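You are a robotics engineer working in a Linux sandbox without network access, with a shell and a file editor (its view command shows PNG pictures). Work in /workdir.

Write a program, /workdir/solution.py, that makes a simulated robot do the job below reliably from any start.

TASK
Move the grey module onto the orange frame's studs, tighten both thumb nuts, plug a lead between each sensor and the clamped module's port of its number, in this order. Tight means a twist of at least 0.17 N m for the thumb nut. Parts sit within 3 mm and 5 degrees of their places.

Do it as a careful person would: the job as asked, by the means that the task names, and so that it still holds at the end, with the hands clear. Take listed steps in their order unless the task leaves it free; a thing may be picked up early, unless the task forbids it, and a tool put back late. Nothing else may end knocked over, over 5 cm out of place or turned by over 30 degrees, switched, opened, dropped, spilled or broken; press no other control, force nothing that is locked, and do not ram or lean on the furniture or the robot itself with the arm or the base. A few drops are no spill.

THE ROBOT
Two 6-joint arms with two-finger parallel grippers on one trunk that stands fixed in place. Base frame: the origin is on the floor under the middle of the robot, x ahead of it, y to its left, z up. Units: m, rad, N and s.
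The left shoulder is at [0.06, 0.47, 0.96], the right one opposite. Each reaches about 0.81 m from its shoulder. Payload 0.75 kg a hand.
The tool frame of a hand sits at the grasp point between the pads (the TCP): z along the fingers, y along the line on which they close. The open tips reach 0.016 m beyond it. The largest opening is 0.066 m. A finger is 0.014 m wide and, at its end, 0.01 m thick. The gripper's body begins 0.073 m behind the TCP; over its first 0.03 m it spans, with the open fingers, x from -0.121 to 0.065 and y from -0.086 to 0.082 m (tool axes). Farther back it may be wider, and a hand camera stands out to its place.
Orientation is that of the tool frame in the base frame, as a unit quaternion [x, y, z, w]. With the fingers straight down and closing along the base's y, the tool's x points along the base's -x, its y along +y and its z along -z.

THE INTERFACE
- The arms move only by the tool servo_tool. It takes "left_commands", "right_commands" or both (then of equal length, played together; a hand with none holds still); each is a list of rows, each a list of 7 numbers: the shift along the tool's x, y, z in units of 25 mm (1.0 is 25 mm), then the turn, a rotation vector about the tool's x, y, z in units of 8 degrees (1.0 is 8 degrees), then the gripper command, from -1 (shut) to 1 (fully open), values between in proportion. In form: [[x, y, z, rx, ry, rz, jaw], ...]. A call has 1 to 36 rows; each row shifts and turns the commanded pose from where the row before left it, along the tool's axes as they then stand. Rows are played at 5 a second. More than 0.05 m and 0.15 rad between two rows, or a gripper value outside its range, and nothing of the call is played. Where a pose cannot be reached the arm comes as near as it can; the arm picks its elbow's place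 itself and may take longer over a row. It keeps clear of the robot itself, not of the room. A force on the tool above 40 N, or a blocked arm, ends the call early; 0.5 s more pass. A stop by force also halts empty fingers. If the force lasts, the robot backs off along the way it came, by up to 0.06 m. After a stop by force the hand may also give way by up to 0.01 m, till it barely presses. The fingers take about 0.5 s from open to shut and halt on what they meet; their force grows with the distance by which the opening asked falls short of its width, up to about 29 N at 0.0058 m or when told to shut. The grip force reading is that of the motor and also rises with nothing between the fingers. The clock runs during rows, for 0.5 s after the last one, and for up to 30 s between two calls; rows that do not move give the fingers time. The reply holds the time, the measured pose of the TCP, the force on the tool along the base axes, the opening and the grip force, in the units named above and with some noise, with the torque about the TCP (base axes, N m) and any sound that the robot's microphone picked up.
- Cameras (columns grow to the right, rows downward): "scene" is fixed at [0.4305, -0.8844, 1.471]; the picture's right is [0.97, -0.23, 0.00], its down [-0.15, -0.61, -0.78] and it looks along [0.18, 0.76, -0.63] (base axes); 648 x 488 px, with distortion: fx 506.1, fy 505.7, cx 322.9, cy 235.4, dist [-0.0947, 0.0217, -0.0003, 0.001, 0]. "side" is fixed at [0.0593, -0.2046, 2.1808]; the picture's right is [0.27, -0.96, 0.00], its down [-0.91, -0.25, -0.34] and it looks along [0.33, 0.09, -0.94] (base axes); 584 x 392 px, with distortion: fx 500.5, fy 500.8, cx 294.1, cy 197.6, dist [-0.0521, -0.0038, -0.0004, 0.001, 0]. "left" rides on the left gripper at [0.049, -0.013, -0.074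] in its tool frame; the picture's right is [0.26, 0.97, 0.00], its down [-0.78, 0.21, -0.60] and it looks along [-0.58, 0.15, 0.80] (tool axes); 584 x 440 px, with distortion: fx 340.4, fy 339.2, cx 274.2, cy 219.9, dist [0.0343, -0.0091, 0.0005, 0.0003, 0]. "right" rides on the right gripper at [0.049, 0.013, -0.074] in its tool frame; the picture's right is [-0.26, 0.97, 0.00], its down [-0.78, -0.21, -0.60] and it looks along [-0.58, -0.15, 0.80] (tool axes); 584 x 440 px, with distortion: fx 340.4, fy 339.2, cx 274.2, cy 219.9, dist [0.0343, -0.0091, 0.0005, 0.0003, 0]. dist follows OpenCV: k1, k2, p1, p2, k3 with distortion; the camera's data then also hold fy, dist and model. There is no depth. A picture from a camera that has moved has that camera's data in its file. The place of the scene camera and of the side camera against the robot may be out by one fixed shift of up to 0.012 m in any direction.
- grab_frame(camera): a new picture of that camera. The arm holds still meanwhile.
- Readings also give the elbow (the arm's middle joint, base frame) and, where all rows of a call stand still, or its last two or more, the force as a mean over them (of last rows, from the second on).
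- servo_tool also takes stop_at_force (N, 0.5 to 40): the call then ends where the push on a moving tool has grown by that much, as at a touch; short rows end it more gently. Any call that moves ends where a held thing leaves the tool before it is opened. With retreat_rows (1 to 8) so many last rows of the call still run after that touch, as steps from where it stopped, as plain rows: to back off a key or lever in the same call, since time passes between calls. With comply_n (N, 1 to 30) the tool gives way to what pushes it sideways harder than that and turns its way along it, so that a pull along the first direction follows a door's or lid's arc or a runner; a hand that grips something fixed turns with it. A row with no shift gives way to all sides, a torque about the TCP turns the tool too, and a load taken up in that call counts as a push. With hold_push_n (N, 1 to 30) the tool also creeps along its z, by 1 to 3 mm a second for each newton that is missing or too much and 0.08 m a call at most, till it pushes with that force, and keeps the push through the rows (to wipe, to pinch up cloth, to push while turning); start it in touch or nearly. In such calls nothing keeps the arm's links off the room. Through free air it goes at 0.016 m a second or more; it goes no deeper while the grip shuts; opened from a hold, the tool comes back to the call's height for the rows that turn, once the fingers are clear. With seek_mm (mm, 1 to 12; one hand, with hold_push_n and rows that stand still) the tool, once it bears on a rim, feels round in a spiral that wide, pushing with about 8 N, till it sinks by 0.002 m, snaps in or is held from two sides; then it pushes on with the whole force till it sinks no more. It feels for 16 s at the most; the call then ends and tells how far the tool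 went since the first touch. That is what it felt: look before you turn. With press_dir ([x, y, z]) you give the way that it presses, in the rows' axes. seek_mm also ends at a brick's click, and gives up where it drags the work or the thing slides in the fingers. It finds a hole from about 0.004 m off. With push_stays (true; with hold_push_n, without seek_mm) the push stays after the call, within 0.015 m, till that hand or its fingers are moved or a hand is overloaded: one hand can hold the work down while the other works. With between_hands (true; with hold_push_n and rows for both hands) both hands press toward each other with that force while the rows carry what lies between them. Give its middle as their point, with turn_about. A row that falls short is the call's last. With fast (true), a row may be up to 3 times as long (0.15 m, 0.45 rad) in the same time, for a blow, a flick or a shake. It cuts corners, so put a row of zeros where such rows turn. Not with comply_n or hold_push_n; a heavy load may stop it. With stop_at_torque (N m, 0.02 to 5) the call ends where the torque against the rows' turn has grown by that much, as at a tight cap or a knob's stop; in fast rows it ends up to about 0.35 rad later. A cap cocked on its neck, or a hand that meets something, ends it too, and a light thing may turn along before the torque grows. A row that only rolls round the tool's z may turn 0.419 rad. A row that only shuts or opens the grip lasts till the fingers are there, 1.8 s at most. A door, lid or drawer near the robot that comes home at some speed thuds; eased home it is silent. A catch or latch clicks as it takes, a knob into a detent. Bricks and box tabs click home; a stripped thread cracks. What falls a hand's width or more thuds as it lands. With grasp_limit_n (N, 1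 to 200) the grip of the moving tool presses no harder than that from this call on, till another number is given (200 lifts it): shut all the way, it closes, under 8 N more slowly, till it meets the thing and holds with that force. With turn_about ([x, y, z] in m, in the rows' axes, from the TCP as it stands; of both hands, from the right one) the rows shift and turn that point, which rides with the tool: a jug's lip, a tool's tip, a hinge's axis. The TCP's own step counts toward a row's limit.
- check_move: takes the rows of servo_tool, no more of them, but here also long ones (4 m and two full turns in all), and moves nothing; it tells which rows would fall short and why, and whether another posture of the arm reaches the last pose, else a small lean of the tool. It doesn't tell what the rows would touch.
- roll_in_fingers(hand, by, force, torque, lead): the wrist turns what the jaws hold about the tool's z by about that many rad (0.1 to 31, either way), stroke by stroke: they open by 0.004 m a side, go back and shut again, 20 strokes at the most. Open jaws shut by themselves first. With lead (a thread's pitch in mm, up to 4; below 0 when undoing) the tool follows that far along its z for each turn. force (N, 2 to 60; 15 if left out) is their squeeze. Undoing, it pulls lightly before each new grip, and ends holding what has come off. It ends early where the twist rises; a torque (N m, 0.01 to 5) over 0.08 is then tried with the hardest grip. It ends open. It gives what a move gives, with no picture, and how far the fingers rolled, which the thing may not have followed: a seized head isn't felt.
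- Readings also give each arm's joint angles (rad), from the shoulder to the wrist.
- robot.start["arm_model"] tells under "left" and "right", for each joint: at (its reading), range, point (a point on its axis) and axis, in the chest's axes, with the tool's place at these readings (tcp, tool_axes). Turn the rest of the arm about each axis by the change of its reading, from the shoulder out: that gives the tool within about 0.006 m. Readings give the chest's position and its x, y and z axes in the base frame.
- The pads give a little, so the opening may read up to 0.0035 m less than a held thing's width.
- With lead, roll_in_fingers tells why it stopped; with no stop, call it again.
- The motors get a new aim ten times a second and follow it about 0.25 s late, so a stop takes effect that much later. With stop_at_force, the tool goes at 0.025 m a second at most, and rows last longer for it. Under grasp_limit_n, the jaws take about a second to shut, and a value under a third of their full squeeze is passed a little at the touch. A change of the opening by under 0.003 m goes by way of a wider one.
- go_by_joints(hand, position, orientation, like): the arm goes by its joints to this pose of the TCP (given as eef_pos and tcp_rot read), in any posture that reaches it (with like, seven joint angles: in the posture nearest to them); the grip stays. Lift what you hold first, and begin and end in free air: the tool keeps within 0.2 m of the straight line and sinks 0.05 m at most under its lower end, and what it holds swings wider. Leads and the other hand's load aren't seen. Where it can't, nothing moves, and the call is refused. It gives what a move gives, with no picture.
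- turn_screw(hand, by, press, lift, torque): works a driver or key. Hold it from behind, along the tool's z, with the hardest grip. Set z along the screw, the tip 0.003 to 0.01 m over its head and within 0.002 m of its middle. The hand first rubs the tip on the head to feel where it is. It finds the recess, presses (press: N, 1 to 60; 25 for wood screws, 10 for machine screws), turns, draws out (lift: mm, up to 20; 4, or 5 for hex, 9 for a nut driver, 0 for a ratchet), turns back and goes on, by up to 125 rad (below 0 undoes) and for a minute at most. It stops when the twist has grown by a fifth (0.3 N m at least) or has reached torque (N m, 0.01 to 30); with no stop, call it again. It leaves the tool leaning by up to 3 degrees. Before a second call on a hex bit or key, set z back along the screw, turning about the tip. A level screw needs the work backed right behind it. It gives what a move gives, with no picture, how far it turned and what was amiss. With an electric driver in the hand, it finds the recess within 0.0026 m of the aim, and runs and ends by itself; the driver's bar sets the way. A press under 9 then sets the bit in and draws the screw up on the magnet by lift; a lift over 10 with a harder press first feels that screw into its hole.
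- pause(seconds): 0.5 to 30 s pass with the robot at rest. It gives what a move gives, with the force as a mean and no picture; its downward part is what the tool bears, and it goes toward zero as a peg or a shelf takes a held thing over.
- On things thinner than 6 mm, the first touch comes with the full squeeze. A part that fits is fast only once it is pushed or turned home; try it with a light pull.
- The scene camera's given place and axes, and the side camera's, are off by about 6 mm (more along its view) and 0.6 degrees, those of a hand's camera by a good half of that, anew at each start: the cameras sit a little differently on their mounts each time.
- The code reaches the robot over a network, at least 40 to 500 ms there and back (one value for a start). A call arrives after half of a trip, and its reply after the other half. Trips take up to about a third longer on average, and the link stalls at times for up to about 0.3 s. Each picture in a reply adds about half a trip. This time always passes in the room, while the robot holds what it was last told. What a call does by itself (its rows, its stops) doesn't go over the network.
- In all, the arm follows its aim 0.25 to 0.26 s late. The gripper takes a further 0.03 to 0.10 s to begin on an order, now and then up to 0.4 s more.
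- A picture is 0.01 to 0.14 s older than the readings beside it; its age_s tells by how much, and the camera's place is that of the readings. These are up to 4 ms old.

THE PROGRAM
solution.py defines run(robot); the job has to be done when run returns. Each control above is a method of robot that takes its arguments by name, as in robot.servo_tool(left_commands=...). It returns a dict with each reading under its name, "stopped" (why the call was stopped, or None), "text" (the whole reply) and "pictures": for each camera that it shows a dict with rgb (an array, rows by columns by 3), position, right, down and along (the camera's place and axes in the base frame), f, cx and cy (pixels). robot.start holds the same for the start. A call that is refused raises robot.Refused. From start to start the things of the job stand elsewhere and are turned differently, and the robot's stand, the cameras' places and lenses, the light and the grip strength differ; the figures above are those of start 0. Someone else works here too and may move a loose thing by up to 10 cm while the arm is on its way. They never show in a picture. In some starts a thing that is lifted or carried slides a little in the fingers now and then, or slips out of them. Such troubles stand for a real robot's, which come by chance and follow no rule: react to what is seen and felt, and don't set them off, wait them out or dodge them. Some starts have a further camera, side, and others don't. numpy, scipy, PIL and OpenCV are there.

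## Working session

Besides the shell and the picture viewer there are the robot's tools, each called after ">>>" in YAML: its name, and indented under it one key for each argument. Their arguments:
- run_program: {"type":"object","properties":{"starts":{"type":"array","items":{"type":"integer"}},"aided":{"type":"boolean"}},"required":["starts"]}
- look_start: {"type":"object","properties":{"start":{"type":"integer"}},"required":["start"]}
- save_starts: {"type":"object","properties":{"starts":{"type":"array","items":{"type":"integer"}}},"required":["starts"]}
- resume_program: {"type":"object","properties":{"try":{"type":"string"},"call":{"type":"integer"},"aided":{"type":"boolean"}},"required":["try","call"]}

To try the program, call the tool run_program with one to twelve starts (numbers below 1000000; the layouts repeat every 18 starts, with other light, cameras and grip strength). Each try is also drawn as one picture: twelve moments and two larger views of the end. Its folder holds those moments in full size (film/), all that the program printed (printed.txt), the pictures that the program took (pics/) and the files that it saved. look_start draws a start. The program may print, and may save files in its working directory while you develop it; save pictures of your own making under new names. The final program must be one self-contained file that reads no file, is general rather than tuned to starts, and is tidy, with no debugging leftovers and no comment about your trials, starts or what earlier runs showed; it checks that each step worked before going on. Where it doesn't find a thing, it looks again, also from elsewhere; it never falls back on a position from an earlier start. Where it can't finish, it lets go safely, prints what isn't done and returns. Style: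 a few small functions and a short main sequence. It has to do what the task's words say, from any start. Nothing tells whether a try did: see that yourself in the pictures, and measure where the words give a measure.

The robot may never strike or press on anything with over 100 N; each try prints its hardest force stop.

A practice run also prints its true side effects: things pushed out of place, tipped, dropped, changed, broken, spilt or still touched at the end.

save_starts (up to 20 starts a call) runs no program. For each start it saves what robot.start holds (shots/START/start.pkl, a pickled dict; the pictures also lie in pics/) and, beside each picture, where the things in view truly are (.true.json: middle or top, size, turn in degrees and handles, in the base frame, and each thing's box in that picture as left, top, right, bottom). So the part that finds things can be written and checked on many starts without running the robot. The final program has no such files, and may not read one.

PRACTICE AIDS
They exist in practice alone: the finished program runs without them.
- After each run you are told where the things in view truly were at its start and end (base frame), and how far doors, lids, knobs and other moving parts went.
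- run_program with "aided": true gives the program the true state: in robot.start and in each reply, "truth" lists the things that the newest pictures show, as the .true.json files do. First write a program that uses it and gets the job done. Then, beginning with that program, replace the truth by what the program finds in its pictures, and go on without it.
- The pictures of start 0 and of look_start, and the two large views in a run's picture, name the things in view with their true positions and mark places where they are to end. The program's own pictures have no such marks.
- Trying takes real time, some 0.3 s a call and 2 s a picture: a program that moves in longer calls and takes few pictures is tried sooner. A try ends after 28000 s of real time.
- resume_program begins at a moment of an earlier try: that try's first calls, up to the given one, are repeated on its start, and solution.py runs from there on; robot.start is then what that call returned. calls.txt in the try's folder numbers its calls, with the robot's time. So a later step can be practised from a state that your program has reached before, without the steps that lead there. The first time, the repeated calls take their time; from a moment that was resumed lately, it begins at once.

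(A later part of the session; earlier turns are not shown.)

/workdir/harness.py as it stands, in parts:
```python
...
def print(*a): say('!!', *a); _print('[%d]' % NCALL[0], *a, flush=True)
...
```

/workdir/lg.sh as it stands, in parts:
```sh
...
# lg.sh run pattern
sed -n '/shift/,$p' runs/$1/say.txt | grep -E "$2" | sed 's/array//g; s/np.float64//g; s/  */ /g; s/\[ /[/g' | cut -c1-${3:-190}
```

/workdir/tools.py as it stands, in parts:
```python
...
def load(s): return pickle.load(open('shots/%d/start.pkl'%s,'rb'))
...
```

```bash
cd /workdir; for s in 0 2 7 8 10 13 14 15 5 6 12 17; do echo "== $s $(grep shift runs/033_start$s/say.txt | head -1| sed 's/array//g')"; done; cat src/61_fit_in.py; sed -n 150,170p runs/033_start5/say.txt | sed 's/array//g; s/np.float64//g; s/  */ /g; s/\[ /[/g' | cut -c1-220
```

```text
== 0 [108 341s] shift [583.14 -55.56 806.76] [([590., -50., 805.])]
== 2 [77 257s] shift [536.97  42.44 805.26] [([539.,  51., 805.])]
== 7 [96 284s] shift [490.36  -3.33 805.13] [([491.,  -1., 805.])]
== 8 [103 291s] shift [488.91 -97.7  805.41] [([490., -99., 805.])]
== 10 [78 240s] shift [494.63   0.78 806.49] [([489.,   1., 805.])]
== 13 [85 278s] shift [586.42   1.36 806.49] [([589.,   1., 805.])]
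== 14 [76 236s] shift [489.08 -49.34 806.69] [([489., -50., 805.])]
== 15 [72 221s] shift [495.08  44.   805.61] [([490.,  50., 805.])]
== 5 [116 328s] shift [445.89 -48.71 804.1 ] [([440., -50., 805.])]
== 6 [108 294s] shift [ 541.23 -102.22  807.17] [([ 540., -100.,  805.])]
== 12 [82 242s] shift [586.86 -43.24 807.63] [([591., -50., 805.])]
== 17 [138 385s] shift [ 537.97 -102.13  807.06] [([ 540., -101.,  805.])]


# ---------------------------------------------------------------- putting a held part into its place


def bear_down(arm, goal, point, forces, near=1. * MM, step=3 * MM, up=Z):
    """Lowers a point of the tool toward where it is in `goal`, ever harder; gives the height that is left."""
    def height():
        return (apply(arm.pose, point) - apply(goal, point)) @ up

    for force in forces:
        for _ in range(12):
            before = height()
            arm.press(shifted(goal, max(before - step, 0) * up), point, -force * up)
            if step > 3 * MM: say('draw', round(height() * 1000, 1), arm.force, arm.other.force)  #DEV
            if height() < near:
                return height()
            if before - height() < step / 4 or not force:
                break
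    return height()


def feel_in(arm, measure, rim, attempt, tries=14):
    """Tries a held part at the likeliest places till attempt(goal, point) gets it home.

    measure() gives the tool's pose with the part at home, and the part's foot in the tool's axes."""
    spots = np.stack(np.mgrid[-12:13, -12:13], -1).reshape(-1, 2) * .4 * MM
    belief = np.exp(-.5 * (norm(spots, axis=1) / (1.3 * MM)) ** 2)
    reach = np.exp(-.5 * (norm(spots[:, None] - spots, axis=2) / (1.3 * MM)) ** 2)
    for _ in range(tries):
        home, point = measure()
        goal = shifted(home, [*spots[(reach @ belief).argmax()], 0])
        arm.settle(shifted(goal, (rim + .003) * Z), point, 1.2 * MM, 4)
        done = attempt(goal, point)
        touch = apply(arm.pose, point) - apply(home, point)
        say('peck', (goal - home)[:2, 3] * 1000, 'at', touch * 1000, done)  #DEV
        if done:
            return
        belief *= 1 - .8 * np.exp(-(norm(spots - touch[:2], axis=1) / (1.3 * MM)) ** 4)
        arm.press(arm.pose, point, 0 * Z)
        arm.slide(shifted(arm.pose, (rim + .005 - touch[2]) * Z))
    raise Trouble('the part does not go into its place')


def is_fast(arm, point):
    """Whether a held part stays in its place under a light pull."""
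    before = arm.pose
    arm.press(shifted(before, .005 * Z), point, 3 * Z)
    rise = (apply(arm.pose, point) - apply(before, point))[2]
    say('pull', round(rise * 1000, 1))  #DEV
    return rise < .003


def let_go(arm, opening=WIDEST, rise=.06):
    arm.press(arm.pose, (0, 0, 0), 0 * Z)
    arm.grip(opening)
    arm.slide(shifted(arm.pose, rise * Z))


def put_down(arm, T, opening=WIDEST):
    """Sets a held part down where the tool comes to pose T."""
    arm.move(shifted(T, .03 * Z), .6)
    arm.slide(shifted(T, .004 * Z))
    bear_down(arm, shifted(T, -.003 * Z), np.zeros(3), (0, 1, 3))
    arm.room.falls.append(T[:3, 3])
    let_go(arm, opening)
[560 1298s] course 8 0.23
[566 1319s] -- sensor
[567 1319s] film [([0.347, 0.069, 0.913], 13), ([0.287, 0.164, 0.924], 5)]
[569 1321s] held plug [-4.51 -0.63 5.72] alpha 63 41 0.69 0.0138 [('true', ([-7.8, -1.5, -0.9]), 13, 'est', 13)]
[577 1329s] peck [0. 0.] at [2.38 0.42 8.02] False
[580 1330s] held plug [-0.12 -0.79 0.17] alpha 60 48 0.8 0.0138 [('true', ([-8.3, -1.5, 0.5]), 3, 'est', 3)]
[585 1335s] peck [0. 0.] at [0.32 0.3 12.34] False
[588 1336s] held plug [0.53 -0.6 -0.32] alpha 56 43 0.74 0.0137 [('true', ([-8. , -1.6, -0.2]), 1, 'est', 4)]
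[596 1343s] peck [-0.4 -0.4] at [0.6 0.23 11.53] False
[599 1345s] held plug [-0.55 -0.65 0.31] alpha 59 44 0.79 0.0137 [('true', ([-7.3, -1. , -0.5]), 3, 'est', 3)]
[605 1350s] peck [-0.8 -0.4] at [0.51 0.24 12.04] False
[608 1352s] held plug [0.32 -0.63 -0.18] alpha 58 48 0.84 0.0137 [('true', ([-7.4, -0.6, 0.5]), 1, 'est', 2)]
[614 1356s] peck [-0.8 -0.4] at [0.82 0.58 11.87] False
[617 1358s] held plug [-0.32 -0.72 0.23] alpha 59 44 0.77 0.0137 [('true', ([-8. , -1.8, 0.1]), 2, 'est', 2)]
[624 1364s] peck [-0.8 -0.8] at [-1.13 0.34 12.37] False
[627 1366s] held plug [-0.13 -0.79 0.18] alpha 59 50 0.84 0.0138 [('true', ([-8.4, -1.8, 0.3]), 0, 'est', 0)]
[634 1371s] peck [-0.4 -1.2] at [0.07 -0.6 12.13] False
[637 1373s] held plug [0.22 -0.68 -0.37] alpha 59 48 0.85 0.0137 [('true', ([-7.1, -1.3, -0. ]), 1, 'est', 1)]
[642 1377s] peck [-0.8 -1.2] at [-0.15 -0.49 12.2 ] False
[644 1378s] !! fit_lead: the part does not go into its place
[645 1378s] film [([0.341, 0.062, 0.847], 1), ([0.288, 0.164, 0.922], 6)]
```

```bash
cd /workdir; cat src/50_sight.py; cat off.py show.py
```

```text
# ---------------------------------------------------------------- looking, and measuring the arms against the frame


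def mounting(side):
    """Pose of a hand's camera in its tool, as built."""
    R = np.array([[.2555 * side, .9668, 0], [-.776, .205 * side, -.5965], [-.5767, .1524 * side, .8026]]).T
    return pose(Rotation.from_matrix(R).as_matrix(), (.0485, -.013 * side, -.074))


def look(arm):
    """A new picture from an arm's camera, placed by the true pose of the hand."""
    view = View(arm.robot.grab_frame(camera=arm.hand)['pictures'][arm.hand])
    view.arm, view.reading, view.rounding, view.gape = arm, arm.reading, arm.rounding, arm.width
    view.T = arm.pose @ arm.lens
    for hull in finger_hulls(arm.width):
        view.cover(apply(inv(arm.lens), hull))
    return view


def measure_lens(arm, views):
    """Finds how the camera sits on the hand from where it sees the fingers."""
    steps, built = [], mounting(arm.side)
    for view in views:
        bare = View.__new__(View)
        bare.__dict__.update(view.__dict__, T=np.eye(4), free=np.ones_like(view.free))
        fit = Fit([bare], lambda eye: finger_edges(view.gape), inv(built), spread(.004, .005), (25, 16, 10, 6, 4, 3, 2, 2))
        steps.append((fit.support, gap(inv(fit.T), built)))
    best = max(support for support, _ in steps)
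    return nudged(built, np.median([step for support, step in steps if support > .9 * best], 0))


def best_pose(arm, poses, costs):
    """Index of the pose that is reached best, or None; clear of things, joints off their limits, little travel."""
    qs = arm.joints_for(poses)
    cost = costs + 4 * np.maximum(.3 - arm.slack(qs), 0) + .05 * np.abs(qs - arm.joints).sum(1)
    for k in np.argsort(cost):
        if arm.slack(qs[k]) > 0 and (arm.leeway(qs[k]) > (.035, .015)).all():
            return k
    return None


def eyeing(arm, R, target, distance):
    """The tool's pose with axes R from which its camera sees a target just beyond the fingertips."""
    return pose(R, target - R @ (mounting(arm.side)[:3, 3] + unit([-.36, .1 * arm.side, .93]) * distance))


def face(arm, target, distance, turn=0., tilt=25 * DEG, roll=0.):
    """Points a hand's camera at a target, as near to the given way (turn: off the line from the shoulder) as it can."""
    changes = np.array(list(itertools.product((0, -20, 20, -40, 40), (0, 12, -12, 25, 40), (0, -40, 40, 90, -90), (0, 20, 40))))
    poses = []
    for more_turn, more_tilt, more_roll, farther in changes:
        R = leaning(heading(target - arm.shoulder) + turn + more_turn * DEG, tilt + more_tilt * DEG, roll + more_roll * DEG)
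        poses.append(eyeing(arm, R, target, distance * (1 + farther / 100)))
    k = best_pose(arm, poses, np.abs(changes) @ [.01, .015, .005, .02])
    if k is None:
        raise Trouble('the %s camera cannot be brought to bear' % arm.hand)
    arm.move(poses[k])
    return look(arm)


def overhead(view, z, centre, half, step):
    """Grid of points on a level plane; rows run along x, columns along y."""
    xs, ys = (np.arange(c - h, c + h, step) for c, h in zip(centre, np.broadcast_to(half, 2)))
    return np.stack(np.broadcast_arrays(xs[:, None], ys, z), -1)


def matches(features, seen, grid, pattern, radius, yaws, count, apart=None):
    """Best (score, pose) of a pattern, a function of a part's own x and y, on a map of features.

    Where the map has several layers, the one that fits worst counts."""
    step = grid[1, 0, 0] - grid[0, 0, 0]
    x, y = np.mgrid[-int(radius / step):int(radius / step) + 1, -int(radius / step):int(radius / step) + 1] * step
    maps = np.atleast_3d(features * (seen if features.ndim == 2 else seen[..., None])).astype(np.float32)
    scores = []
    for yaw in yaws:
        kernel = np.atleast_3d(pattern(x * np.cos(yaw) + y * np.sin(yaw), y * np.cos(yaw) - x * np.sin(yaw)))
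        kernel = (kernel / np.abs(kernel).sum((0, 1))).astype(np.float32)
        scores.append(np.min([cv2.filter2D(maps[..., k], -1, kernel[..., k], borderType=cv2.BORDER_CONSTANT)
                              for k in range(maps.shape[2])], 0))
    scores, found, near = np.array(scores), [], max(2, int((apart or radius / 3) / step))
    for _ in range(count):
        a, i, j = np.unravel_index(scores.argmax(), scores.shape)
        found.append((scores[a, i, j], flat(*grid[i, j], yaws[a])))
        scores[np.abs(wrap(yaws - yaws[a])) < 1, max(i - near, 0):i + near + 1, max(j - near, 0):j + near + 1] = -9
    return found


def inside(x, y, hx, hy):
    return (np.abs(x) < hx) & (np.abs(y) < hy)


def orange(view):
    r, g, b = np.moveaxis(view.rgb.astype(np.float32), 2, 0)
    return ((r > 1.45 * b + 12) & (r > 1.15 * g) & (r > .4 * view.white)).astype(np.float32)


def frame_pattern(x, y):
    plate = 2. * inside(x, y, *PLATE) - inside(x, y, *(PLATE + .04))
    return plate - 3. * sum(inside(x + .066, y - sensor[1], .03, .016) for sensor in SENSORS)


def fit_frame(view, guess, covariance, rough=(18, 12, 8, 5)):
    start = Fit([view], lambda eye: frame_edges(eye, False), guess, covariance, rough).T if rough else None
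    return Fit([view], frame_edges, guess, covariance, (4, 3, 2, 2), start)


def anchored(view):
    """Corrects the pose of a view's camera by what it shows of the frame."""
    frame = view.arm.room.frame
    fit = fit_frame(view, frame, carried(spread(1.2 * MM, .3 * DEG), view.T, frame[:3, 3]), (5,))
    say('anchor', mmdeg(gap(fit.T, frame)), int(fit.support))  #DEV
    if fit.support > 50:
        view.T = frame @ inv(fit.T) @ view.T
    return view


def find_frame(view, centre=(.5, 0, .78), half=.4):
    """The frame's fit in a view whose camera may be some degrees out."""
    grid = overhead(view, centre[2], centre[:2], half, .005)
    colour, seen = view.sample(2 * orange(view) - 1, grid)
    found = matches(colour, seen, grid, frame_pattern, .24, np.arange(0, 360, 6) * DEG, 4)
    fit = max((fit_frame(view, T, spread(.03, .07)) for _, T in found), key=lambda f: f.support)
    return fit if fit.support > 110 and fit.share > .6 else None


class Calibration:
    """Joint offsets and camera mounts of both arms, and the frame's pose, from all sightings of the frame."""

    PRIOR = np.r_[np.tile(np.r_[[1.2 * DEG] * 3, [2.5 * DEG] * 3, [.6 * MM] * 3, [.15 * DEG] * 3], 2), 1, 1, 1, 1]

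    def __init__(self, arms, room):
        self.arms, self.room, self.sightings, self.state = arms, room, [], np.zeros(28)
        self.lenses = [arm.lens for arm in arms]

    def predict(self, state, k, reading, rounding):
        own = state[12 * k:12 * k + 12]
        hand = shifted(self.arms[k].tool_at(reading + own[:6]), rounding)
        return hand @ nudged(self.lenses[k], own[6:]), flat(*state[24:])

    def add(self, view, fit):
        if not self.sightings:
            self.state[24:] = *fit.T[:3, 3], heading(fit.T[:3, 0])
        noise = inv(fit.information + 1e3 * np.eye(6)) + carried(spread(.35 * MM, .07 * DEG), view.T, fit.T[:3, 3])
        self.sightings = self.sightings[-39:] + [(self.arms.index(view.arm), view.reading, view.rounding,
                                                  inv(view.T) @ fit.T, np.linalg.cholesky(inv(noise)).T)]

    def solve(self):
        for _ in range(3):
            H, b = np.diag(self.PRIOR ** -2.), -np.r_[self.state[:24], np.zeros(4)] / self.PRIOR ** 2
            for k, reading, rounding, C, weight in self.sightings:
                def miss(state):
                    camera, frame = self.predict(state, k, reading, rounding)
                    return weight @ gap(camera @ C, frame)
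                r, J = miss(self.state), np.zeros((6, 28))
                for i in [*range(12 * k, 12 * k + 12), *range(24, 28)]:
                    J[:, i] = (miss(self.state + 1e-5 * np.eye(28)[i]) - r) / 1e-5
                trust = 1 / (1 + r @ r / 20) if len(self.sightings) > 6 else 1
                H, b = H + trust * J.T @ J, b - trust * J.T @ r
            self.state += np.linalg.solve(H, b)
        for k, arm in enumerate(self.arms):
            arm.offsets = self.state[12 * k:12 * k + 6].copy()
            arm.lens = nudged(self.lenses[k], self.state[12 * k + 6:12 * k + 12])
        self.room.set_frame(flat(*self.state[24:]))
import pickle, os, glob
os.system('python3 /workdir/build.py --lib') if False else None
exec(''.join(open(f).read() for f in sorted(glob.glob('/workdir/src/*.py'))))
from tools import sheet, lab
np.set_printoptions(precision=2, suppress=True, linewidth=170)
def mmdeg(g): return np.round(g * np.r_[[1000] * 3, [57.3] * 3], 1)
def say(*a): print(*a)
def tag(t): pass
def views(run, tag=None):
    V = []
    for e in pickle.load(open('/workdir/runs/%s/log.pkl' % run, 'rb')):
        if tag and not e['tag'].startswith(tag): continue
        T = e['T']
        v = View(dict(rgb=cv2.imdecode(e['jpg'], 1), f=e['focal'][0], fy=e['focal'][1], cx=e['centre'][0], cy=e['centre'][1], dist=e['dist'], right=T[:3, 0], down=T[:3, 1], along=T[:3, 2], position=T[:3, 3]))
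        v.e = e; v.gape = e['gape']
        for hull in finger_hulls(e['gape']): v.cover(apply(inv(e['lens']), hull))
        V.append(v)
    return V
def draw(v, fits=(), s=1, text='', mask=False, gamma=1):
    im = v.rgb[..., ::-1].copy()
    if gamma != 1: im = (255 * (im / 255.) ** gamma).astype(np.uint8)
    if mask: im[v.free == 0] = im[v.free == 0] // 2 + np.uint8([0, 0, 70])
    im = cv2.resize(im, None, fx=s, fy=s, interpolation=cv2.INTER_CUBIC)
    for model, T in fits:
        C = inv(v.T) @ T; P, n, o, w = match_edges(v, C, model(inv(C)[:3, 3]), 2)
        for p, oo, ww in zip(v.pixels(P), o, w):
            cv2.circle(im, tuple(np.int32(((p + .5) * s - .5) * 8)), 9, (0, 255, 0) if abs(oo) < 1 and ww > .3 else (255, 0, 255), -1, cv2.LINE_AA, 3)
    cv2.putText(im, str(text), (5, 20), 0, .6, (0, 255, 255), 2)
    return im
def crop(v, im, point, half, s=1):
    u = v.project(np.array(point)) * s; return cv2.getRectSubPix(im, (int(2 * half * s),) * 2, (float(u[0]), float(u[1])))
import sys; from off import *
def show(run,tags=None,cols=3,s=1,pick=None,gamma=.8):
    V=[v for v in views(run) if not tags or v.e['tag'] in tags]
    if pick: V=[V[k] for k in pick if -len(V)<=k<len(V)]
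    sheet([draw(v,text='%s %s %d'%(v.e['tag'],v.e['hand'],v.e['n']),gamma=gamma) for v in V],cols,'v/a.png',s); return V
def films(run,pick=None,cols=3,box=(0,0,648,488),s=1,out='v/b.png'):
    P=sorted(glob.glob('runs/%s/pics/*scene.png'%run))
    if pick: P=[P[k] for k in pick if -len(P)<=k<len(P)]
    ims=[]
    for p in P:
        im=cv2.imread(p)[box[1]:box[3],box[0]:box[2]].copy(); cv2.putText(im,p.split('/')[-1][:4],(5,20),0,.6,(0,255,255),2); ims.append(im)
    sheet(ims,cols,out,s)
```

```bash
cd /workdir; ls shots/5 | head; python3 - <<'E'
import json,glob
f=glob.glob('shots/5/pics/*scene*.true.json')+glob.glob('shots/5/*scene*.true.json')
d=json.load(open(f[0]))
for t in (d if isinstance(d,list) else d.get('things',d)):
    print({k:v for k,v in t.items() if k!='box'})
E
grep -n 'film' runs/033_start5/say.txt | sed 's/array//g; s/np.float64//g; s/  */ /g; s/\[ /[/g' | head -14; sed -n 204,223p runs/033_start5/say.txt | grep peck; ls runs/033_start5/pics | wc -l;  ls runs/033_start5/pics | head -30 | tr '\n' ' '
```

```text
pics
start.pkl
{'name': 'small electronic module', 'centre': [0.343, 0.288, 0.763], 'size': [0.244, 0.056, 0.046], 'yaw': -74.0, 'tilt': 0, 'foot_top_z': [0.74, 0.786]}
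{'name': 'thumb nut', 'centre': [0.572, 0.215, 0.75], 'size': [0.024, 0.024, 0.02], 'yaw': -80.0, 'tilt': 0, 'foot_top_z': [0.74, 0.76]}
{'name': 'thumb nut', 'centre': [0.447, 0.29, 0.75], 'size': [0.024, 0.024, 0.02], 'yaw': -2.0, 'tilt': 0, 'foot_top_z': [0.74, 0.76]}
{'name': 'sensor lead', 'centre': [0.278, -0.387, 0.743], 'corners': [[0.299, -0.32, 0.747], [0.259, -0.32, 0.747], [0.264, -0.436, 0.742], [0.294, -0.44, 0.742]], 'top_z': 0.748}
{'name': 'lead plug', 'centre': [0.259, -0.294, 0.747], 'size': [0.015, 0.015, 0.054], 'yaw': 176.0, 'tilt': 90, 'foot_top_z': [0.74, 0.755]}
{'name': 'lead plug', 'centre': [0.299, -0.294, 0.747], 'size': [0.015, 0.015, 0.054], 'yaw': 178.0, 'tilt': 90, 'foot_top_z': [0.74, 0.755]}
{'name': 'sensor lead', 'centre': [0.356, -0.376, 0.743], 'corners': [[0.384, -0.312, 0.747], [0.344, -0.307, 0.747], [0.336, -0.424, 0.742], [0.365, -0.43, 0.742]], 'top_z': 0.748}
{'name': 'lead plug', 'centre': [0.347, -0.281, 0.747], 'size': [0.015, 0.015, 0.054], 'yaw': 169.0, 'tilt': 90, 'foot_top_z': [0.74, 0.755]}
{'name': 'lead plug', 'centre': [0.387, -0.286, 0.747], 'size': [0.015, 0.015, 0.054], 'yaw': 172.0, 'tilt': 90, 'foot_top_z': [0.74, 0.755]}
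{'name': 'sensor lead', 'centre': [0.446, -0.394, 0.745], 'corners': [[0.468, -0.33, 0.749], [0.427, -0.326, 0.747], [0.43, -0.443, 0.742], [0.46, -0.448, 0.742]], 'top_z': 0.75}
{'name': 'lead plug', 'centre': [0.428, -0.3, 0.747], 'size': [0.015, 0.015, 0.054], 'yaw': -2.0, 'tilt': 90, 'foot_top_z': [0.74, 0.755]}
{'name': 'lead plug', 'centre': [0.468, -0.304, 0.748], 'size': [0.015, 0.015, 0.054], 'yaw': -53.0, 'tilt': 87, 'foot_top_z': [0.739, 0.757]}
{'name': 'sensor lead', 'centre': [0.499, -0.379, 0.747], 'corners': [[0.539, -0.32, 0.747], [0.503, -0.311, 0.747], [0.468, -0.418, 0.748], [0.497, -0.432, 0.754]], 'top_z': 0.754}
{'name': 'lead plug', 'centre': [0.512, -0.287, 0.747], 'size': [0.015, 0.015, 0.054], 'yaw': -21.0, 'tilt': 90, 'foot_top_z': [0.738, 0.756]}
{'name': 'lead plug', 'centre': [0.548, -0.296, 0.747], 'size': [0.015, 0.015, 0.054], 'yaw': -20.0, 'tilt': 90, 'foot_top_z': [0.738, 0.756]}
6:[53 172s] film []
116:[492 1138s] film []
122:[519 1210s] film [([0.364, -0.053, 1.248], 92), ([0.296, -0.019, 0.989], 4)]
141:[545 1261s] film [([0.305, -0.097, 0.963], 18), ([0.299, -0.043, 1.101], 6)]
152:[567 1319s] film [([0.347, 0.069, 0.913], 13), ([0.287, 0.164, 0.924], 5)]
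170:[645 1378s] film [([0.341, 0.062, 0.847], 1), ([0.288, 0.164, 0.922], 6)]
173:[658 1413s] film [([0.292, 0.01, 1.265], 105), ([0.343, -0.024, 0.992], 22)]
194:[683 1465s] film [([0.244, -0.068, 0.933], 13), ([0.297, -0.027, 1.121], 17)]
205:[704 1516s] film [([0.341, 0.064, 0.907], 0), ([0.288, 0.181, 0.925], 20)]
223:[783 1574s] film [([0.34, 0.063, 0.846], 0), ([0.287, 0.182, 0.923], 19)]
231:[823 1694s] film [([0.362, -0.053, 1.248], 90), ([0.29, 0.006, 1.0], 29)]
253:[850 1748s] film [([0.292, -0.106, 0.926], 14), ([0.299, -0.02, 1.114], 27)]
264:[872 1805s] film [([0.342, 0.064, 0.91], 3), ([0.286, 0.188, 0.931], 29)]
286:[955 1884s] film [([0.344, 0.064, 0.835], 0), ([0.274, 0.014, 0.933], 27)]
[711 1523s] peck [0. 0.] at [-0.    1.19 12.8 ] False
[718 1527s] peck [ 0.  -0.4] at [-0.75  0.87 12.73] False
[727 1533s] peck [ 0.4 -0.8] at [ 0.39  0.31 12.59] False
[739 1542s] peck [ 0.  -0.8] at [ 1.72 -0.75  8.21] False
[751 1551s] peck [-0.4 -1.2] at [ 1.62 -0.9   8.81] False
[761 1559s] peck [-0.8 -0.8] at [-0.23  0.54 12.46] False
[770 1565s] peck [-0.8 -1.2] at [ 0.44 -0.67 12.34] False
[780 1572s] peck [-1.2 -1.2] at [-0.89  0.15 12.2 ] False
1954
000_left.json 000_left.png 000_right.json 000_right.png 000_scene.json 000_scene.png 000_side.json 000_side.png 004_left.json 004_left.png 007_left.json 007_left.png 009_right.json 009_right.png 012_right.json 012_right.png 016_left.json 016_left.png 018_left.json 018_left.png 022_left.json 022_left.png 027_left.json 027_left.png 031_left.json 031_left.png 034_left.json 034_left.png 038_right.json 038_right.png 
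```

```bash
cd /workdir; for s in 0 2 7 8 10 13 14 6 12 17; do echo "== $s"; awk '/-- sensor/{printf "\nS "} /-- port/{printf " | P "} /-- (nut|module|final|pick)/{on=0} /-- (sensor|port)/{on=1} on&&/peck/{sub(/.*at /,""); gsub(/  */," "); printf "%s ", $0}' runs/033_start$s/say.txt | sed 's/ True/T/g; s/ False/F/g; s/\[ /[/g; s/ \]/]/g' | cut -c1-260; echo; done
```

```text
== 0

S [0.21 1.17 0.66]T  | P [-0.1 0.67 -1.35]T 
S [-0.3 0.62 -0.51]T  | P [0.14 0.43 -1.98]T 
S [-0.1 1.51 0.61]T  | P [1.98 -0.14 7.89]F [-0.09 0.64 -2.06]T 
S [0.21 1.27 -0.78]T  | P [-0.21 -0.26 -2.4]T 

== 2

S [0.4 1.17 0.46]T  | P [-0.85 0.31 -1.27]T 
S [-0.1 0.72 -0.51]T  | P [-0.23 0.72 -0.98]T 
S [-0.26 0.25 -0.21]T  | P [5.51 2.51 12.34]F [6.88 4.56 13.71]F [5.79 3.55 9.54]F [6.92 4.36 13.02]F [-0.72 -0.22 -1.65]T 
S [-0.24 0.49 -0.4]T  | P [2.08 -0.6 8.61]F [-0.46 0.27 -1.96]T 

== 7

S [-0.89 -0.11 -0.89]T  | P [0.61 -0.21 -1.43]T 
S [0.12 -0.17 -0.63]T  | P [0.08 -0.49 -1.42]T 
S [0.14 -0.16 -0.93]T  | P [0.03 -0.23 0.3]T 
S [0.82 -0.25 0.22]T  | P [0.56 -0. -1.08]T 

== 8

S [0.61 0.46 -0.13]T  | P [0.03 -0.14 -1.33]T 
S [0.01 -0.13 0.12]T  | P [4.92 5.96 12.45]F [-0.16 0.76 -1.22]T 
S [0.73 0.13 -0.11]T  | P [-0.09 -0.03 -1.23]T 
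S [0.54 0.29 0.23]T  | P [-0.28 -0.12 -0.78]T 

== 10

S [0.54 0.57 1.65]T  | P [1.01 0.52 0.56]T 
S [0.1 0.19 0.16]T 
S [1.33 0.66 8.29]F [-0.19 0.74 0.95]T  | P [-0.43 0.72 -0.57]T 
S [0.37 0.69 1.23]T  | P [-0.74 0.53 -0.91]T 
S [-0.48 0.57 0.33]T  | P [-0.95 0.72 -1.04]T 

== 13

S [0.22 0.62 -0.69]T  | P [1.34 -0.64 8.83]F [-0.78 0.72 -1.58]T 
S [0.55 -0.44 -0.15]T  | P [0.06 0.42 0.17]T 
S [0.25 -0.52 -0.82]T  | P [-0.71 -0.75 -1.07]T 
S [1.27 0.19 0.21]T  | P [0.45 0.85 7.82]F [-0.61 0.56 8.31]F [-0.13 0.35 -1.16]T 

== 14

S [0.44 0.12 0.3]T  | P [0.62 0.57 -0.54]T 
S [-0.25 -0.4 0.42]T  | P [-0.24 0.98 1.25]T 
S [-0.08 0.28 0.21]T  | P [1.01 0.55 9.36]F [-0.31 -0.05 0.18]T 
S [0.21 -0.01 0.74]T  | P [0.52 0.67 1.07]T 
S [0.31 -0.63 0.3]T  | P [-0.14 0.37 0.23]T 

== 6

S [0.61 0.74 0.66]T  | P [0.35 0.16 -0.62]T 
S [0.38 0.5 0.]T  | P [0.5 1.45 -1.04]T 
S [1.17 0.71 1.76]T  | P [1.01 -0.14 -1.45]T 
S [-0.41 -0.44 -0.43]T  | P [0.8 0.9 8.]F [0.29 0.21 -0.04]T 
S [-0.18 1.14 -0.01]T 

== 12

S [0.96 0.1 0.69]T  | P [-0.48 1.68 9.35]F [0.44 -1.36 -0.88]T 
S [1.89 -0.41 10.38]F [0.08 0.17 0.01]T  | P [1.28 -0.57 -0.87]T 
S [0.16 -0.18 1.65]T  | P [0.84 -0.58 -0.11]T 

== 17

S [0.18 -0.52 -0.02]T  | P [0.45 -0.15 -1.34]T 
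S [0.28 0.08 0.71]T  | P [8.08 3.62 13.09]F [-0.23 -0.38 -1.28]T 
S [0.08 -0.36 -0.06]T  | P [4.74 4.54 13.04]F [4.13 5.65 15.16]F [4.21 4.56 10.74]F [2.58 5.93 16.34]F [-0.62 -0.69 -1.46]T 
S [0.59 0.64 0.03]T  | P [-0.21 0.43 -1.44]T 
```

```bash
cd /workdir; awk '/-- sensor/{printf "\n%s S ", $1} /-- port/{printf "\n%s P ", $1} /-- (nut|module|final|pick)/{on=0} /-- (sensor|port)/{on=1} on&&/peck/{sub(/.*at /,""); gsub(/  */," "); printf "%s ", $0}' runs/033_start5/say.txt | sed 's/ True/T/g; s/ False/F/g; s/\[ /[/g; s/ \]/]/g' | cut -c1-260 | head -24; echo; sed -n 1,60p runs/033_start5/say.txt | grep -E 'anchor|peck|labels|!!' | sed 's/array//g; s/np.float64//g; s/  */ /g; s/\[ /[/g' | cut -c1-150 | head -40
```

```text
[566 S [2.38 0.42 8.02]F [0.32 0.3 12.34]F [0.6 0.23 11.53]F [0.51 0.24 12.04]F [0.82 0.58 11.87]F [-1.13 0.34 12.37]F [0.07 -0.6 12.13]F [-0.15 -0.49 12.2]F 
[703 S [-0. 1.19 12.8]F [-0.75 0.87 12.73]F [0.39 0.31 12.59]F [1.72 -0.75 8.21]F [1.62 -0.9 8.81]F [-0.23 0.54 12.46]F [0.44 -0.67 12.34]F [-0.89 0.15 12.2]F 
[871 S [0.41 0.82 11.74]F [-0.34 0.81 11.99]F [0.59 -0.06 11.62]F [-1.43 0.52 11.91]F [0.74 -0.43 11.89]F [-0.6 0.01 11.93]F [-0.26 -1.14 11.88]F [2.76 -0.07 1.91]T 
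[1123 S [0.6 1.17 12.04]F [0.64 -0.11 10.6]F [1.07 -1.3 1.91]T 
[1183 P [1.47 -0.14 11.08]F [-0.01 0.56 10.83]F [1.36 -1.26 9.99]F [-2.96 2.55 11.05]F [-0.07 -0.94 11.04]F [-0.4 0.56 11.01]F [0.12 -0.67 11.23]F [-0.37 -1.04 10.86]F 
[1278 P [0.42 0.14 11.07]F [0.61 -0.81 10.89]F [0.69 0.12 11.09]F [-0.94 -0.07 11.15]F [0.91 0.76 10.74]F [-0.21 1.52 10.91]F [1.18 -2.72 8.79]F [0.15 -0.77 11.11]F 
[1378 P [1.15 0.5 11.11]F [0.36 -0.12 10.87]F [0.1 -0.03 11.02]F [-0.08 -0.55 10.84]F [-1.03 0.91 11.]F [-0.61 -0.76 10.89]F [2.53 -2.47 8.68]F [0.82 2.24 11.06]F 
[1695 S [2. -0.51 2.46]T 
[1737 P [0.31 1.06 11.09]F [-0.09 0.76 11.19]F [1.42 -1.93 1.03]T 
[1952 S [-0.69 0.53 1.86]T 
[2166 S [1.88 -0.37 7.8]F [0.11 0.78 12.64]F [-0.67 1.66 12.37]F [-0.04 -0.68 12.31]F [0.63 -0.8 12.56]F [0.75 0.43 12.29]F [-0.79 0.19 12.26]F [-1.38 0.13 12.63]F 
[2357 S [-1.99 2.74 12.54]F [-1.17 2.05 12.7]F [-0.52 1.44 12.63]F [-0.19 1.24 12.74]F [0.28 0.96 12.68]F [-0.06 0.16 12.85]F [0.73 -0.61 10.8]F [0.34 -1.05 10.13]F 
[2508 S [1.58 -0.28 8.3]F [-1.01 0.81 12.46]F [0.35 -0.09 12.5]F [0.43 -0.48 12.62]F [-0.16 -0.34 12.72]F [0.12 2.9 12.55]F [0.18 -0.79 2.73]T 
[2667 S [0.63 0.16 9.14]F [0.67 -1.58 2.06]T 
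[2726 P [0.49 1.24 14.89]F [-0.29 -0.24 14.68]F [-0.18 0.05 14.01]F 
[2770 P 
[2781 P [0.64 0.71 9.99]F 
[2898 S [1.88 -0.76 2.2]T 
[2942 P [2.82 -1.02 7.73]F 
[3129 S [-1.39 2.68 34.98]F [-1.04 3.88 45.23]F [-1.43 1.6 50.49]F [-1.44 -0.63 50.81]F [-0.5 -1.11 51.44]F [-4.82 -3.45 48.56]F [-1.14 -1.33 51.17]F [-6.02 -3.76 47.91]F 
[3453 S [1.51 0.29 11.9]F [-0.82 0.86 2.09]T 
[3509 P [0.68 0.55 10.76]F [-0.04 -1.06 10.62]F [1.44 -2.78 0.86]T 
[3665 S [0.29 0.57 12.46]F [1.4 -1.62 9.45]F [0.95 -0.59 8.26]F [-0.57 0.39 12.23]F [-1.25 0.22 12.35]F [0.71 -0.75 12.1]F [-1.01 -0.64 12.05]F [2.81 0.71 2.25]T 

[42 144s] labels [0, 2, 1, 3] [0.96 0.93 0.94 0.9 ]
[52 172s] !! mount_module: the module is no longer where it was
[72 222s] anchor [0.3 0. 0.2 0. -0. 0. ] 2
[98 294s] anchor [-0.4 -0.9 -0.7 -0.1 0. -0.2] 199
[107 302s] peck [0. 0.] at [-0.69 0.74 0.77] True
[194 498s] peck [0. 0.] at [-1.74 1.92 1.33] True
```

```bash
cd /workdir; cat src/20_arm.py
```

```text
# ---------------------------------------------------------------- the arms

SIDE = {'left': 1, 'right': -1}
UPPER_ARM, FOREARM, HAND, CROOK = np.hypot(.3, .06), .3, .1997, np.arctan2(.06, .3)
# The wrist is kept bent one way and the elbow off straight, where rows can be followed.
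LOWEST = np.array([-2.9, -1.7, .47, -2.95, .24, -2.95])
HIGHEST = np.array([2.9, 1.215, 2.8, 2.95, 2.12, 2.95])
STIFFNESS = np.array([80., 240, 220, 55, 70, 25])
WIDEST = .066


def chain(shoulder, q):
    """Elbow, wrist, TCP and tool axes; q may hold many postures."""
    q = np.asarray(q)
    base = about(2, q[..., 0])
    elbow = shoulder + (base @ about(1, q[..., 1] + CROOK))[..., 2] * UPPER_ARM
    R = base @ about(1, q[..., 1] + q[..., 2])
    wrist = elbow + R[..., 2] * FOREARM
    R = R @ about(2, q[..., 3]) @ about(1, q[..., 4]) @ about(2, q[..., 5])
    return elbow, wrist, wrist + R[..., 2] * HAND, R


def solve_joints(shoulder, T):
    """Joint angles for one tool pose or many, as near as the arm's length allows."""
    x, y, z = np.moveaxis(T[..., :3, 3] - T[..., :3, 2] * HAND - shoulder, -1, 0)
    bend = np.arccos(np.clip((x * x + y * y + z * z - UPPER_ARM ** 2 - FOREARM ** 2) / (2 * UPPER_ARM * FOREARM), -1, 1))
    lift = np.arctan2(np.hypot(x, y), z) - np.arctan2(FOREARM * np.sin(bend), UPPER_ARM + FOREARM * np.cos(bend))
    M = about(1, -lift - bend) @ about(2, -np.arctan2(y, x)) @ T[..., :3, :3]
    return np.stack([np.arctan2(y, x), lift - CROOK, bend + CROOK, np.arctan2(M[..., 1, 2], M[..., 0, 2]),
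                     np.arccos(np.clip(M[..., 2, 2], -1, 1)), np.arctan2(M[..., 2, 1], -M[..., 2, 0])], -1)


def hand_balls(side, opening):
    """Balls (x, y, z, radius; tool axes) that cover the fingers, the gripper and its cameras."""
    balls = []
    for s in (1, -1):
        for x, y, z, r in ((2, 4, 10, 6), (1, 6, 0, 8), (5, 8, -13, 9), (-5, 8, -13, 9), (7, 12, -30, 12),
                           (-10, 12, -30, 12), (5, 18, -52, 20), (-10, 18, -52, 20)):
            balls.append((x, s * (opening / 2 / MM + y), z, r))
    balls += [(x, y, -93, 20) for x in (-12, 12) for y in (-66, -33, 0, 33, 66)]
    balls += [(47, y - 13 * side, z, 18) for y in (-12, 12) for z in (-91, -112)]
    balls += [(x, y, z, 24) for x, z in ((-50, -110), (-75, -100), (-97, -97), (-97, -125)) for y in (-10, 10)]
    balls += [(0, 0, z, 45) for z in (-130, -165, -200)]
    return np.array(balls) * MM


class Arm:
    """One arm. Its poses are true ones: the readings corrected by the joints' measured offsets."""

    def __init__(self, robot, hand, room):
        self.robot, self.hand, self.room, self.side = robot, hand, room, SIDE[hand]
        self.shoulder = np.array(robot.start['chest position']) + [.06, .47 * self.side, 0]
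        self.offsets, self.strain, self.lens = np.zeros(6), np.zeros(6), None
        self.opening, self.other = WIDEST, None
        self.note(robot.start)
        self.carry()
        room.put(('post', hand), pose(p=self.shoulder), (-.095, -.095, -.2), (.095, .095, .02))
        self.aim = self.reading - self.friction(self.reading)[0]

    def note(self, reply):
        mirror = np.array([-self.side, 1, 1, -self.side, 1, -self.side])
        self.reading = np.delete(reply[self.hand + '_joint angles'], 2) * mirror
        self.rounding = reply[self.hand + '_eef_pos'] - self.tool_at(self.reading)[:3, 3]
        self.width = reply[self.hand + '_gripper_width']
        self.force = np.array(reply[self.hand + '_force'])

    def tool_at(self, q):
        return pose(*chain(self.shoulder, q)[:1:-1])

    def joints_for(self, T):
        return solve_joints(self.shoulder, np.asarray(T))

    @property
    def joints(self):
        return self.reading + self.offsets

    @property
    def pose(self):
        return shifted(self.tool_at(self.joints), self.rounding)

    def slack(self, q):
        """How far a posture is from the joints' limits; the elbow needs more room than the others."""
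        return np.minimum((q - self.offsets - LOWEST) * [1, 1, .5, 1, 1, 1], HIGHEST - q + self.offsets).min(-1)

    def jacobian(self, q, point):
        """How a point of the tool shifts, and the tool turns, with each joint."""
        at = pose(p=point)
        return np.array([gap(self.tool_at(q + 1e-5 * e) @ at, self.tool_at(q) @ at) for e in np.eye(6)]).T / 1e-5

    def friction(self, q):
        """How far each joint sags under its aim, and half the band in which it sticks."""
        reach = norm((self.tool_at(q)[:3, 3] - self.shoulder)[:2])
        return (np.array([0, 2.71 * reach - .23, .46, 0, .2, 0]) * DEG,
                np.array([.22, .36 + .7 * reach, .5, .15, .14, .3]) * DEG)

    # -- keeping clear

    def balls(self, q, opening=None):
        """Centres and radii of the balls that cover the arm in these postures: as it is, or empty with this opening."""
        elbow, wrist, tcp, R = chain(self.shoulder, np.atleast_2d(q))
        hand = np.vstack([hand_balls(self.side, self.width), self.load]) if opening is None else hand_balls(self.side, opening)
        links = [elbow + (wrist - elbow) * t for t in np.linspace(0, .85, 6)]
        centres = np.concatenate([tcp[:, None] + hand[:, :3] @ R.swapaxes(1, 2), np.stack(links, 1)], 1)
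        return centres, np.r_[hand[:, 3], [.045] * len(links)]

    def clearance(self, q, opening=None, alone=False):
        """Least distance to the things in the room and to the other arm, for each posture."""
        centres, radii = self.balls(q, opening)
        free = (self.room.distance(centres) - radii).min(1)
        if alone:
            return free
        others, sizes = self.other.balls(self.other.joints)
        apart = norm(centres[:, :, None] - others[0], axis=-1) - radii[:, None] - sizes
        return np.minimum(free, apart.min((1, 2)))

    def leeway(self, q):
        """For each posture, the clearance and the distance to the leads' arches."""
        centres, radii = self.balls(q)
        return np.c_[self.clearance(q), (self.room.arch_distance(centres) - radii).min(1)]

    def descent_costs(self, poses, opening):
        """For each pose, what it costs the open hand to come down to it; infinite where it cannot."""
        qs = np.array([self.joints_for(shifted(poses, lift * Z)) for lift in (.004, .025, .05)])
        slack, free = self.slack(qs).min(0), np.zeros(len(poses))
        fine = (slack > .04) & (np.abs(qs[0] - qs[2]).max(1) < .8)
        free[fine] = np.min([self.clearance(q[fine], opening, True) for q in qs], 0)
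        return np.where(free > .002, 4 * np.maximum(.25 - slack, 0) + 100 * np.maximum(.005 - free, 0), np.inf)

    def route(self, goal, margin=.025):
        """Postures that lead to the goal with room to spare, over a stop between if need be."""
        start, rng = self.joints, np.random.default_rng(0)
        ends = np.minimum(self.leeway([start, goal]) - (2 * MM, 8 * MM), margin)

        def passable(a, b):
            qs = np.linspace(a, b, 3 + int(np.abs(b - a).max() / .05))
            away = [norm(self.balls(qs)[0] - self.balls(end)[0], axis=2).max(1)[:, None] for end in (start, goal)]
            needed = np.minimum(margin, np.minimum(ends[0] + .15 * away[0], ends[1] + .15 * away[1]))
            return (self.leeway(qs) >= needed - 1e-6).all()

        def raised(q, lift, back):
            T = self.tool_at(q)
            return self.joints_for(shifted(T, lift * Z + back * unit((self.shoulder - T[:3, 3]) * [1, 1, 0])))

        options = [[]] + [[raised(start, h, b), raised(goal, h, b)] for h in (.04, .09, .16) for b in (0, .06)]
        options += [[raised(start, *rng.uniform(0, .2, 2)),
                     raised(start + rng.uniform(size=6) * (goal - start), *rng.uniform([.05, 0], [.3, .25])),
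                     raised(goal, *rng.uniform(0, .2, 2))] for _ in range(60)]
        for stops in options:
            stops = [start, *(np.clip(q, LOWEST + self.offsets, HIGHEST + self.offsets) for q in stops), goal]
            if all(passable(a, b) for a, b in zip(stops, stops[1:])):
                return stops[1:]
        raise Trouble('the %s arm finds no free way' % self.hand)

    # -- moving

    def call(self, name, **arguments):
        reply = getattr(self.robot, name)(**arguments)
        self.note(reply)
        self.other.note(reply)
        self.room.sounds += [sound for sound in ('snap', 'pop') if sound in reply['text']]
        return reply

    def rows_to(self, aims):
        """Rows that take the commanded pose through these aims (joint angles as read)."""
        rows, jaw = [], float(np.clip(2 * self.opening / WIDEST - 1, -1, 1))
        for aim in aims:
            step = gap(self.tool_at(aim), self.tool_at(self.aim))
            for q in np.linspace(self.aim, aim, 2 + int(max(norm(step[:3]) / .045, norm(step[3:]) / .135)))[1:]:
                D = inv(self.tool_at(self.aim)) @ self.tool_at(q)
                rows.append(np.r_[D[:3, 3] / .025, rotvec(D[:3, :3]) / (8 * DEG), jaw].round(5).tolist())
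                self.aim = q
        return rows

    def play(self, aims, **options):
        rows = self.rows_to(aims)
        for first in range(0, len(rows), 36):
            reply = self.call('servo_tool', **{self.hand + '_commands': rows[first:first + 36]}, **options)
            reply['short'] = bool(reply['stopped']) or 'out of reach' in reply['text']
            if reply['short']:
                self.aim, self.strain = self.reading - self.friction(self.reading)[0], np.zeros(6)
                break
        for arm in (self, self.other):
            if arm.width < arm.held - min(.004, arm.held / 2):
                arm.carry()
                self.room.falls.append(arm.pose[:3, 3])
                raise Trouble('a part slipped out of the %s hand' % arm.hand)
        return reply

    def follow(self, stops, pace=1., push=None, **options):
        """Runs through these postures, with each moving joint aimed past its friction.

        With push (a point of the tool, force and torque) the soft joints are strained so that it bears on so."""
        path = [self.joints]
        for q in stops:
            step, swing = gap(self.tool_at(q), self.tool_at(path[-1])), np.abs(q - path[-1])
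            rows = max(norm(step[:3]) / .03, swing[:3].sum() / .08, swing[3:].sum() / .12) / pace
            path += list(np.linspace(path[-1], q, 2 + int(rows))[1:])
        lead, aims = self.aim - self.strain - self.reading + self.friction(self.reading)[0], []
        for before, q in zip(path, path[1:]):
            sag, band = self.friction(q)
            lead = np.clip(lead * (q != before) + 12 * (q - before), -band, band)
            self.strain = self.jacobian(q, push[0]).T @ np.r_[push[1], push[2]] / STIFFNESS if push else np.zeros(6)
            aims.append(q - self.offsets - sag + lead + self.strain)
        reply = self.play(aims, **options)
        if not push and not reply['short']:
            trust = 1 if len(path) > 3 else .6
            self.aim = self.aim + trust * (self.reading - self.friction(self.reading)[0] + lead - self.aim)
        return reply

    def grip(self, opening, **options):
        if opening:
            self.carry()
        self.opening = opening
        return self.play([self.aim], **options)

    def carry(self, balls=np.zeros((0, 4)), grip=np.eye(4)):
        """Notes what the hand holds, as balls in the part's axes; `grip` is the tool's pose in those axes."""
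        self.load, self.held = np.c_[apply(inv(grip), balls[:, :3]), balls[:, 3]], self.width * (len(balls) > 0)
        self.hold, self.taken_at = grip, self.pose

    def insist(self, stops, what, **options):
        reply = self.follow(stops, **options)
        if reply['short']:
            raise Trouble('the %s arm was held up on its way %s' % (self.hand, what))

    def move(self, T, pace=1.):
        """Goes to a pose round whatever is in the way."""
        goal = self.joints_for(T)
        if self.follow(self.route(goal), pace)['short']:
            self.insist(self.route(goal), 'to a pose', pace=pace / 2)

    def straight(self, T, start=None):
        """Postures along the straight line to a pose."""
        start = self.pose if start is None else start
        step = gap(T, start)
        count = 1 + int(max(norm(step[:3]) / .015, norm(step[3:]) / .06))
        return np.array([self.joints_for(nudged(start, step * k / count)) for k in range(1, count + 1)])

    def slide(self, T, pace=.5, **options):
        """Goes straight to a pose."""
        stops = self.straight(T)
        if np.abs(np.diff(np.vstack([self.joints, stops]), axis=0)).max() > .7:
            raise Trouble('the %s wrist cannot follow a straight line' % self.hand)
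        return self.follow(stops, pace, **options)

    def settle(self, T, point=(0, 0, 0), within=1.2 * MM, tries=6):
        """Works a point of the tool onto its place; each joint that is near enough is left alone."""
        for _ in range(tries):
            now = self.pose
            miss, askew = apply(T, point) - apply(now, point), norm(gap(T, now)[3:]) > .8 * DEG
            if norm(miss) < within and not askew:
                break
            step = self.joints_for(T if askew else shifted(now, miss)) - self.joints_for(now)
            if not askew:
                J = self.jacobian(self.joints, point)[:3, :3]
                step[:3], step[3:] = np.linalg.solve(J.T @ J + 1e-3 * np.eye(3), J.T @ miss), 0
                step[:3] *= norm(J, axis=0) * np.abs(step[:3]) > within / 2
            self.follow([self.joints + step])
        if norm(apply(T, point) - apply(self.pose, point)) > within * 1.5: say('UNSETTLED', self.hand, (apply(T, point) - apply(self.pose, point)) * 1000, within, tries)  #DEV
        return norm(apply(T, point) - apply(self.pose, point))

    def press(self, T, point, force, torque=(0, 0, 0), pace=.25, **options):
        """Aims at a pose in contact; each joint that is near enough is left alone."""
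        stops = self.straight(T)
        idle = (norm(self.jacobian(self.joints, point)[:3], axis=0) + .1) * np.abs(stops - self.joints).max(0) < .5 * MM
        stops[:, idle] = self.joints[idle]
        return self.follow(stops, pace, (point, force, torque), **options)
```

```bash
cd /workdir; f() { sed 's/array//g; s/np.float64//g; s/  */ /g; s/\[ /[/g' | cut -c1-${1:-210}; }; echo "== 6"; grep -n -E -- '-- (final|sensor|port|pick)|!!|NOT SEATED|unplug|snap|pop|film' runs/033_start6/say.txt | sed -n '/final/,$p' | f | head -32; echo; grep -n -E 'pop' runs/033_start*/say.txt | f 250 | head -20
```

```text
== 6
371:[1001 2553s] -- final
382:[1035 2630s] NOT SEATED [444.95 -64.16 818.87] [('true', ([0. , 1.2, 0.1]), 4, 'est', 0)]
384:[1041 2667s] -- pick
386:[1049 2684s] unplug 5 [0.1 -0.09 0.1 ] [16.6 5.6 -14. ] 0.0136 [('true', ([-0.9, 35.3, -2.3]), 1, 'est', 1), ('true', ([0.1, 2.3, -2.3]), 1, 'est', 1), ('true', ([0.1, -27.7, -1.3]), 4, 'est', 1)]
387:[1050 2685s] unplug 9 [0. -0.1 0.2] [5.8 1.8 -16.8] 0.0136 [('true', ([-0.8, 35.4, -2.4]), 1, 'est', 1), ('true', ([0.2, 2.4, -2.4]), 1, 'est', 1), ('true', ([0.2, -27.6, -1.4]), 4, 'est', 1)]
388:[1051 2686s] unplug 13 [-0.1 0. 0.3] [7.1 1.5 -20.7] 0.0136 [('true', ([-0.8, 35.3, -2.5]), 1, 'est', 0), ('true', ([-0.8, 2.3, -2.5]), 1, 'est', 0), ('true', ([0.2, -27.7, -1.5]), 4, 'est', 0)]
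389:[1052 2686s] unplug 18 [-0.1 -0.01 2.39] [-1.4 -1.1 -22.5] 0.0136 [('true', ([-0.7, 35.2, -4.6]), 1, 'est', 0), ('true', ([0.3, 2.2, -2.6]), 1, 'est', 0), ('true', ([0.3, -27.8, -2.6]), 4, 'est', 0)]
390:[1053 2687s] unplug 24 [0.68 -0.4 5.8 ] [12.2 0.8 -21.4] 0.0136 [('true', ([-1.4, 35.4, -8.1]), 1, 'est', 1), ('true', ([-0.4, 2.4, -2.1]), 2, 'est', 1), ('true', ([-0.4, -27.6, -2.1]), 3, 'est', 1)]
391:[1053 2687s] !! fit_lead: the plug does not come out
392:[1054 2687s] film [([0.444, 0.014, 0.835], 1), ([0.548, -0.052, 0.845], 0), ([0.548, -0.083, 0.845], 1), ([0.445, -0.138, 0.835], 2), ([0.445, -0.063, 0.836], 3), ([0.553, -0.113, 0.87], 3), ([0.445, -0.213
393:[1059 2702s] -- pick
395:[1068 2719s] unplug 5 [1.4 0.69 12.36] [8.7 2.4 -4.9] 0.0 [('true', ([-2.4, 34.4, -14.6]), 2, 'est', 1)]
396:[1068 2719s] !! fit_lead: the right hand missed the plug
397:[1069 2719s] film [([0.444, 0.014, 0.835], 1), ([0.548, -0.052, 0.845], 0), ([0.548, -0.083, 0.845], 2), ([0.445, -0.138, 0.835], 2), ([0.445, -0.063, 0.836], 3), ([0.564, -0.086, 0.838], 106), ([0.445, -0.
398:[1074 2734s] -- pick
417:[1122 2938s] !! fit_lead: no loose lead is to be seen
418:[1123 2938s] film [([0.444, 0.014, 0.835], 1), ([0.548, -0.052, 0.845], 0), ([0.548, -0.083, 0.845], 2), ([0.445, -0.138, 0.835], 2), ([0.445, -0.063, 0.836], 3), ([0.564, -0.086, 0.838], 105), ([0.444, -0.
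419:[1128 2954s] -- pick
438:[1176 3158s] !! fit_lead: no loose lead is to be seen
439:[1177 3158s] film [([0.444, 0.014, 0.835], 1), ([0.548, -0.052, 0.845], 0), ([0.548, -0.083, 0.845], 2), ([0.445, -0.138, 0.835], 2), ([0.445, -0.063, 0.836], 3), ([0.564, -0.086, 0.838], 105), ([0.444, -0.
440:[1182 3174s] -- pick
459:[1236 3419s] !! fit_lead: no loose lead is to be seen
460:[1237 3419s] film [([0.444, 0.014, 0.835], 1), ([0.548, -0.052, 0.845], 0), ([0.548, -0.083, 0.845], 2), ([0.445, -0.138, 0.835], 2), ([0.445, -0.063, 0.836], 3), ([0.564, -0.086, 0.838], 105), ([0.444, -0.
461:[1242 3431s] -- pick
481:[1293 3647s] !! fit_lead: no loose lead is to be seen
482:[1294 3647s] film [([0.444, 0.014, 0.835], 1), ([0.548, -0.052, 0.845], 0), ([0.548, -0.083, 0.845], 2), ([0.445, -0.138, 0.835], 2), ([0.445, -0.063, 0.836], 3), ([0.564, -0.086, 0.838], 105), ([0.444, -0.
483:[1299 3661s] -- final
496:[1341 3779s] NOT SEATED [548.9 -150.22 830.17] []
497:[1342 3788s] -- pick
516:[1390 3992s] !! fit_lead: no loose lead is to be seen
517:[1391 3992s] film [([0.444, 0.014, 0.835], 1), ([0.548, -0.052, 0.845], 0), ([0.548, -0.083, 0.845], 2), ([0.445, -0.138, 0.835], 2), ([0.445, -0.063, 0.836], 3), ([0.564, -0.086, 0.838], 105), ([0.444, -0.
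518:[1396 4006s] -- pick

runs/033_start10/say.txt:183:[520 1296s] servo_tool {} | heard: pop
runs/033_start14/say.txt:329:[834 2109s] servo_tool {} | heard: pop
runs/033_start14/say.txt:348:[885 2243s] servo_tool {} | heard: pop
runs/033_start5/say.txt:463:[1472 2718s] servo_tool {} | heard: pop
runs/033_start5/say.txt:696:[2055 4023s] servo_tool {} | heard: pop
runs/033_start5/say.txt:917:[2623 5035s] servo_tool {} | heard: pop
runs/033_start5/say.txt:1000:[2802 5396s] servo_tool {} | heard: pop
runs/033_start5/say.txt:1060:[2940 5740s] servo_tool {} | heard: pop
runs/033_start5/say.txt:1102:[3036 5950s] servo_tool {} | heard: pop
runs/033_start5/say.txt:1381:[3590 7079s] servo_tool {} | heard: pop
runs/033_start5/say.txt:1552:[4037 8253s] servo_tool {} | heard: pop
runs/033_start5/say.txt:1621:[4226 8950s] servo_tool {} | heard: pop
runs/033_start6/say.txt:625:[1694 5170s] servo_tool {} | heard: pop
runs/033_start6/say.txt:702:[1837 5475s] servo_tool {} | heard: pop
```

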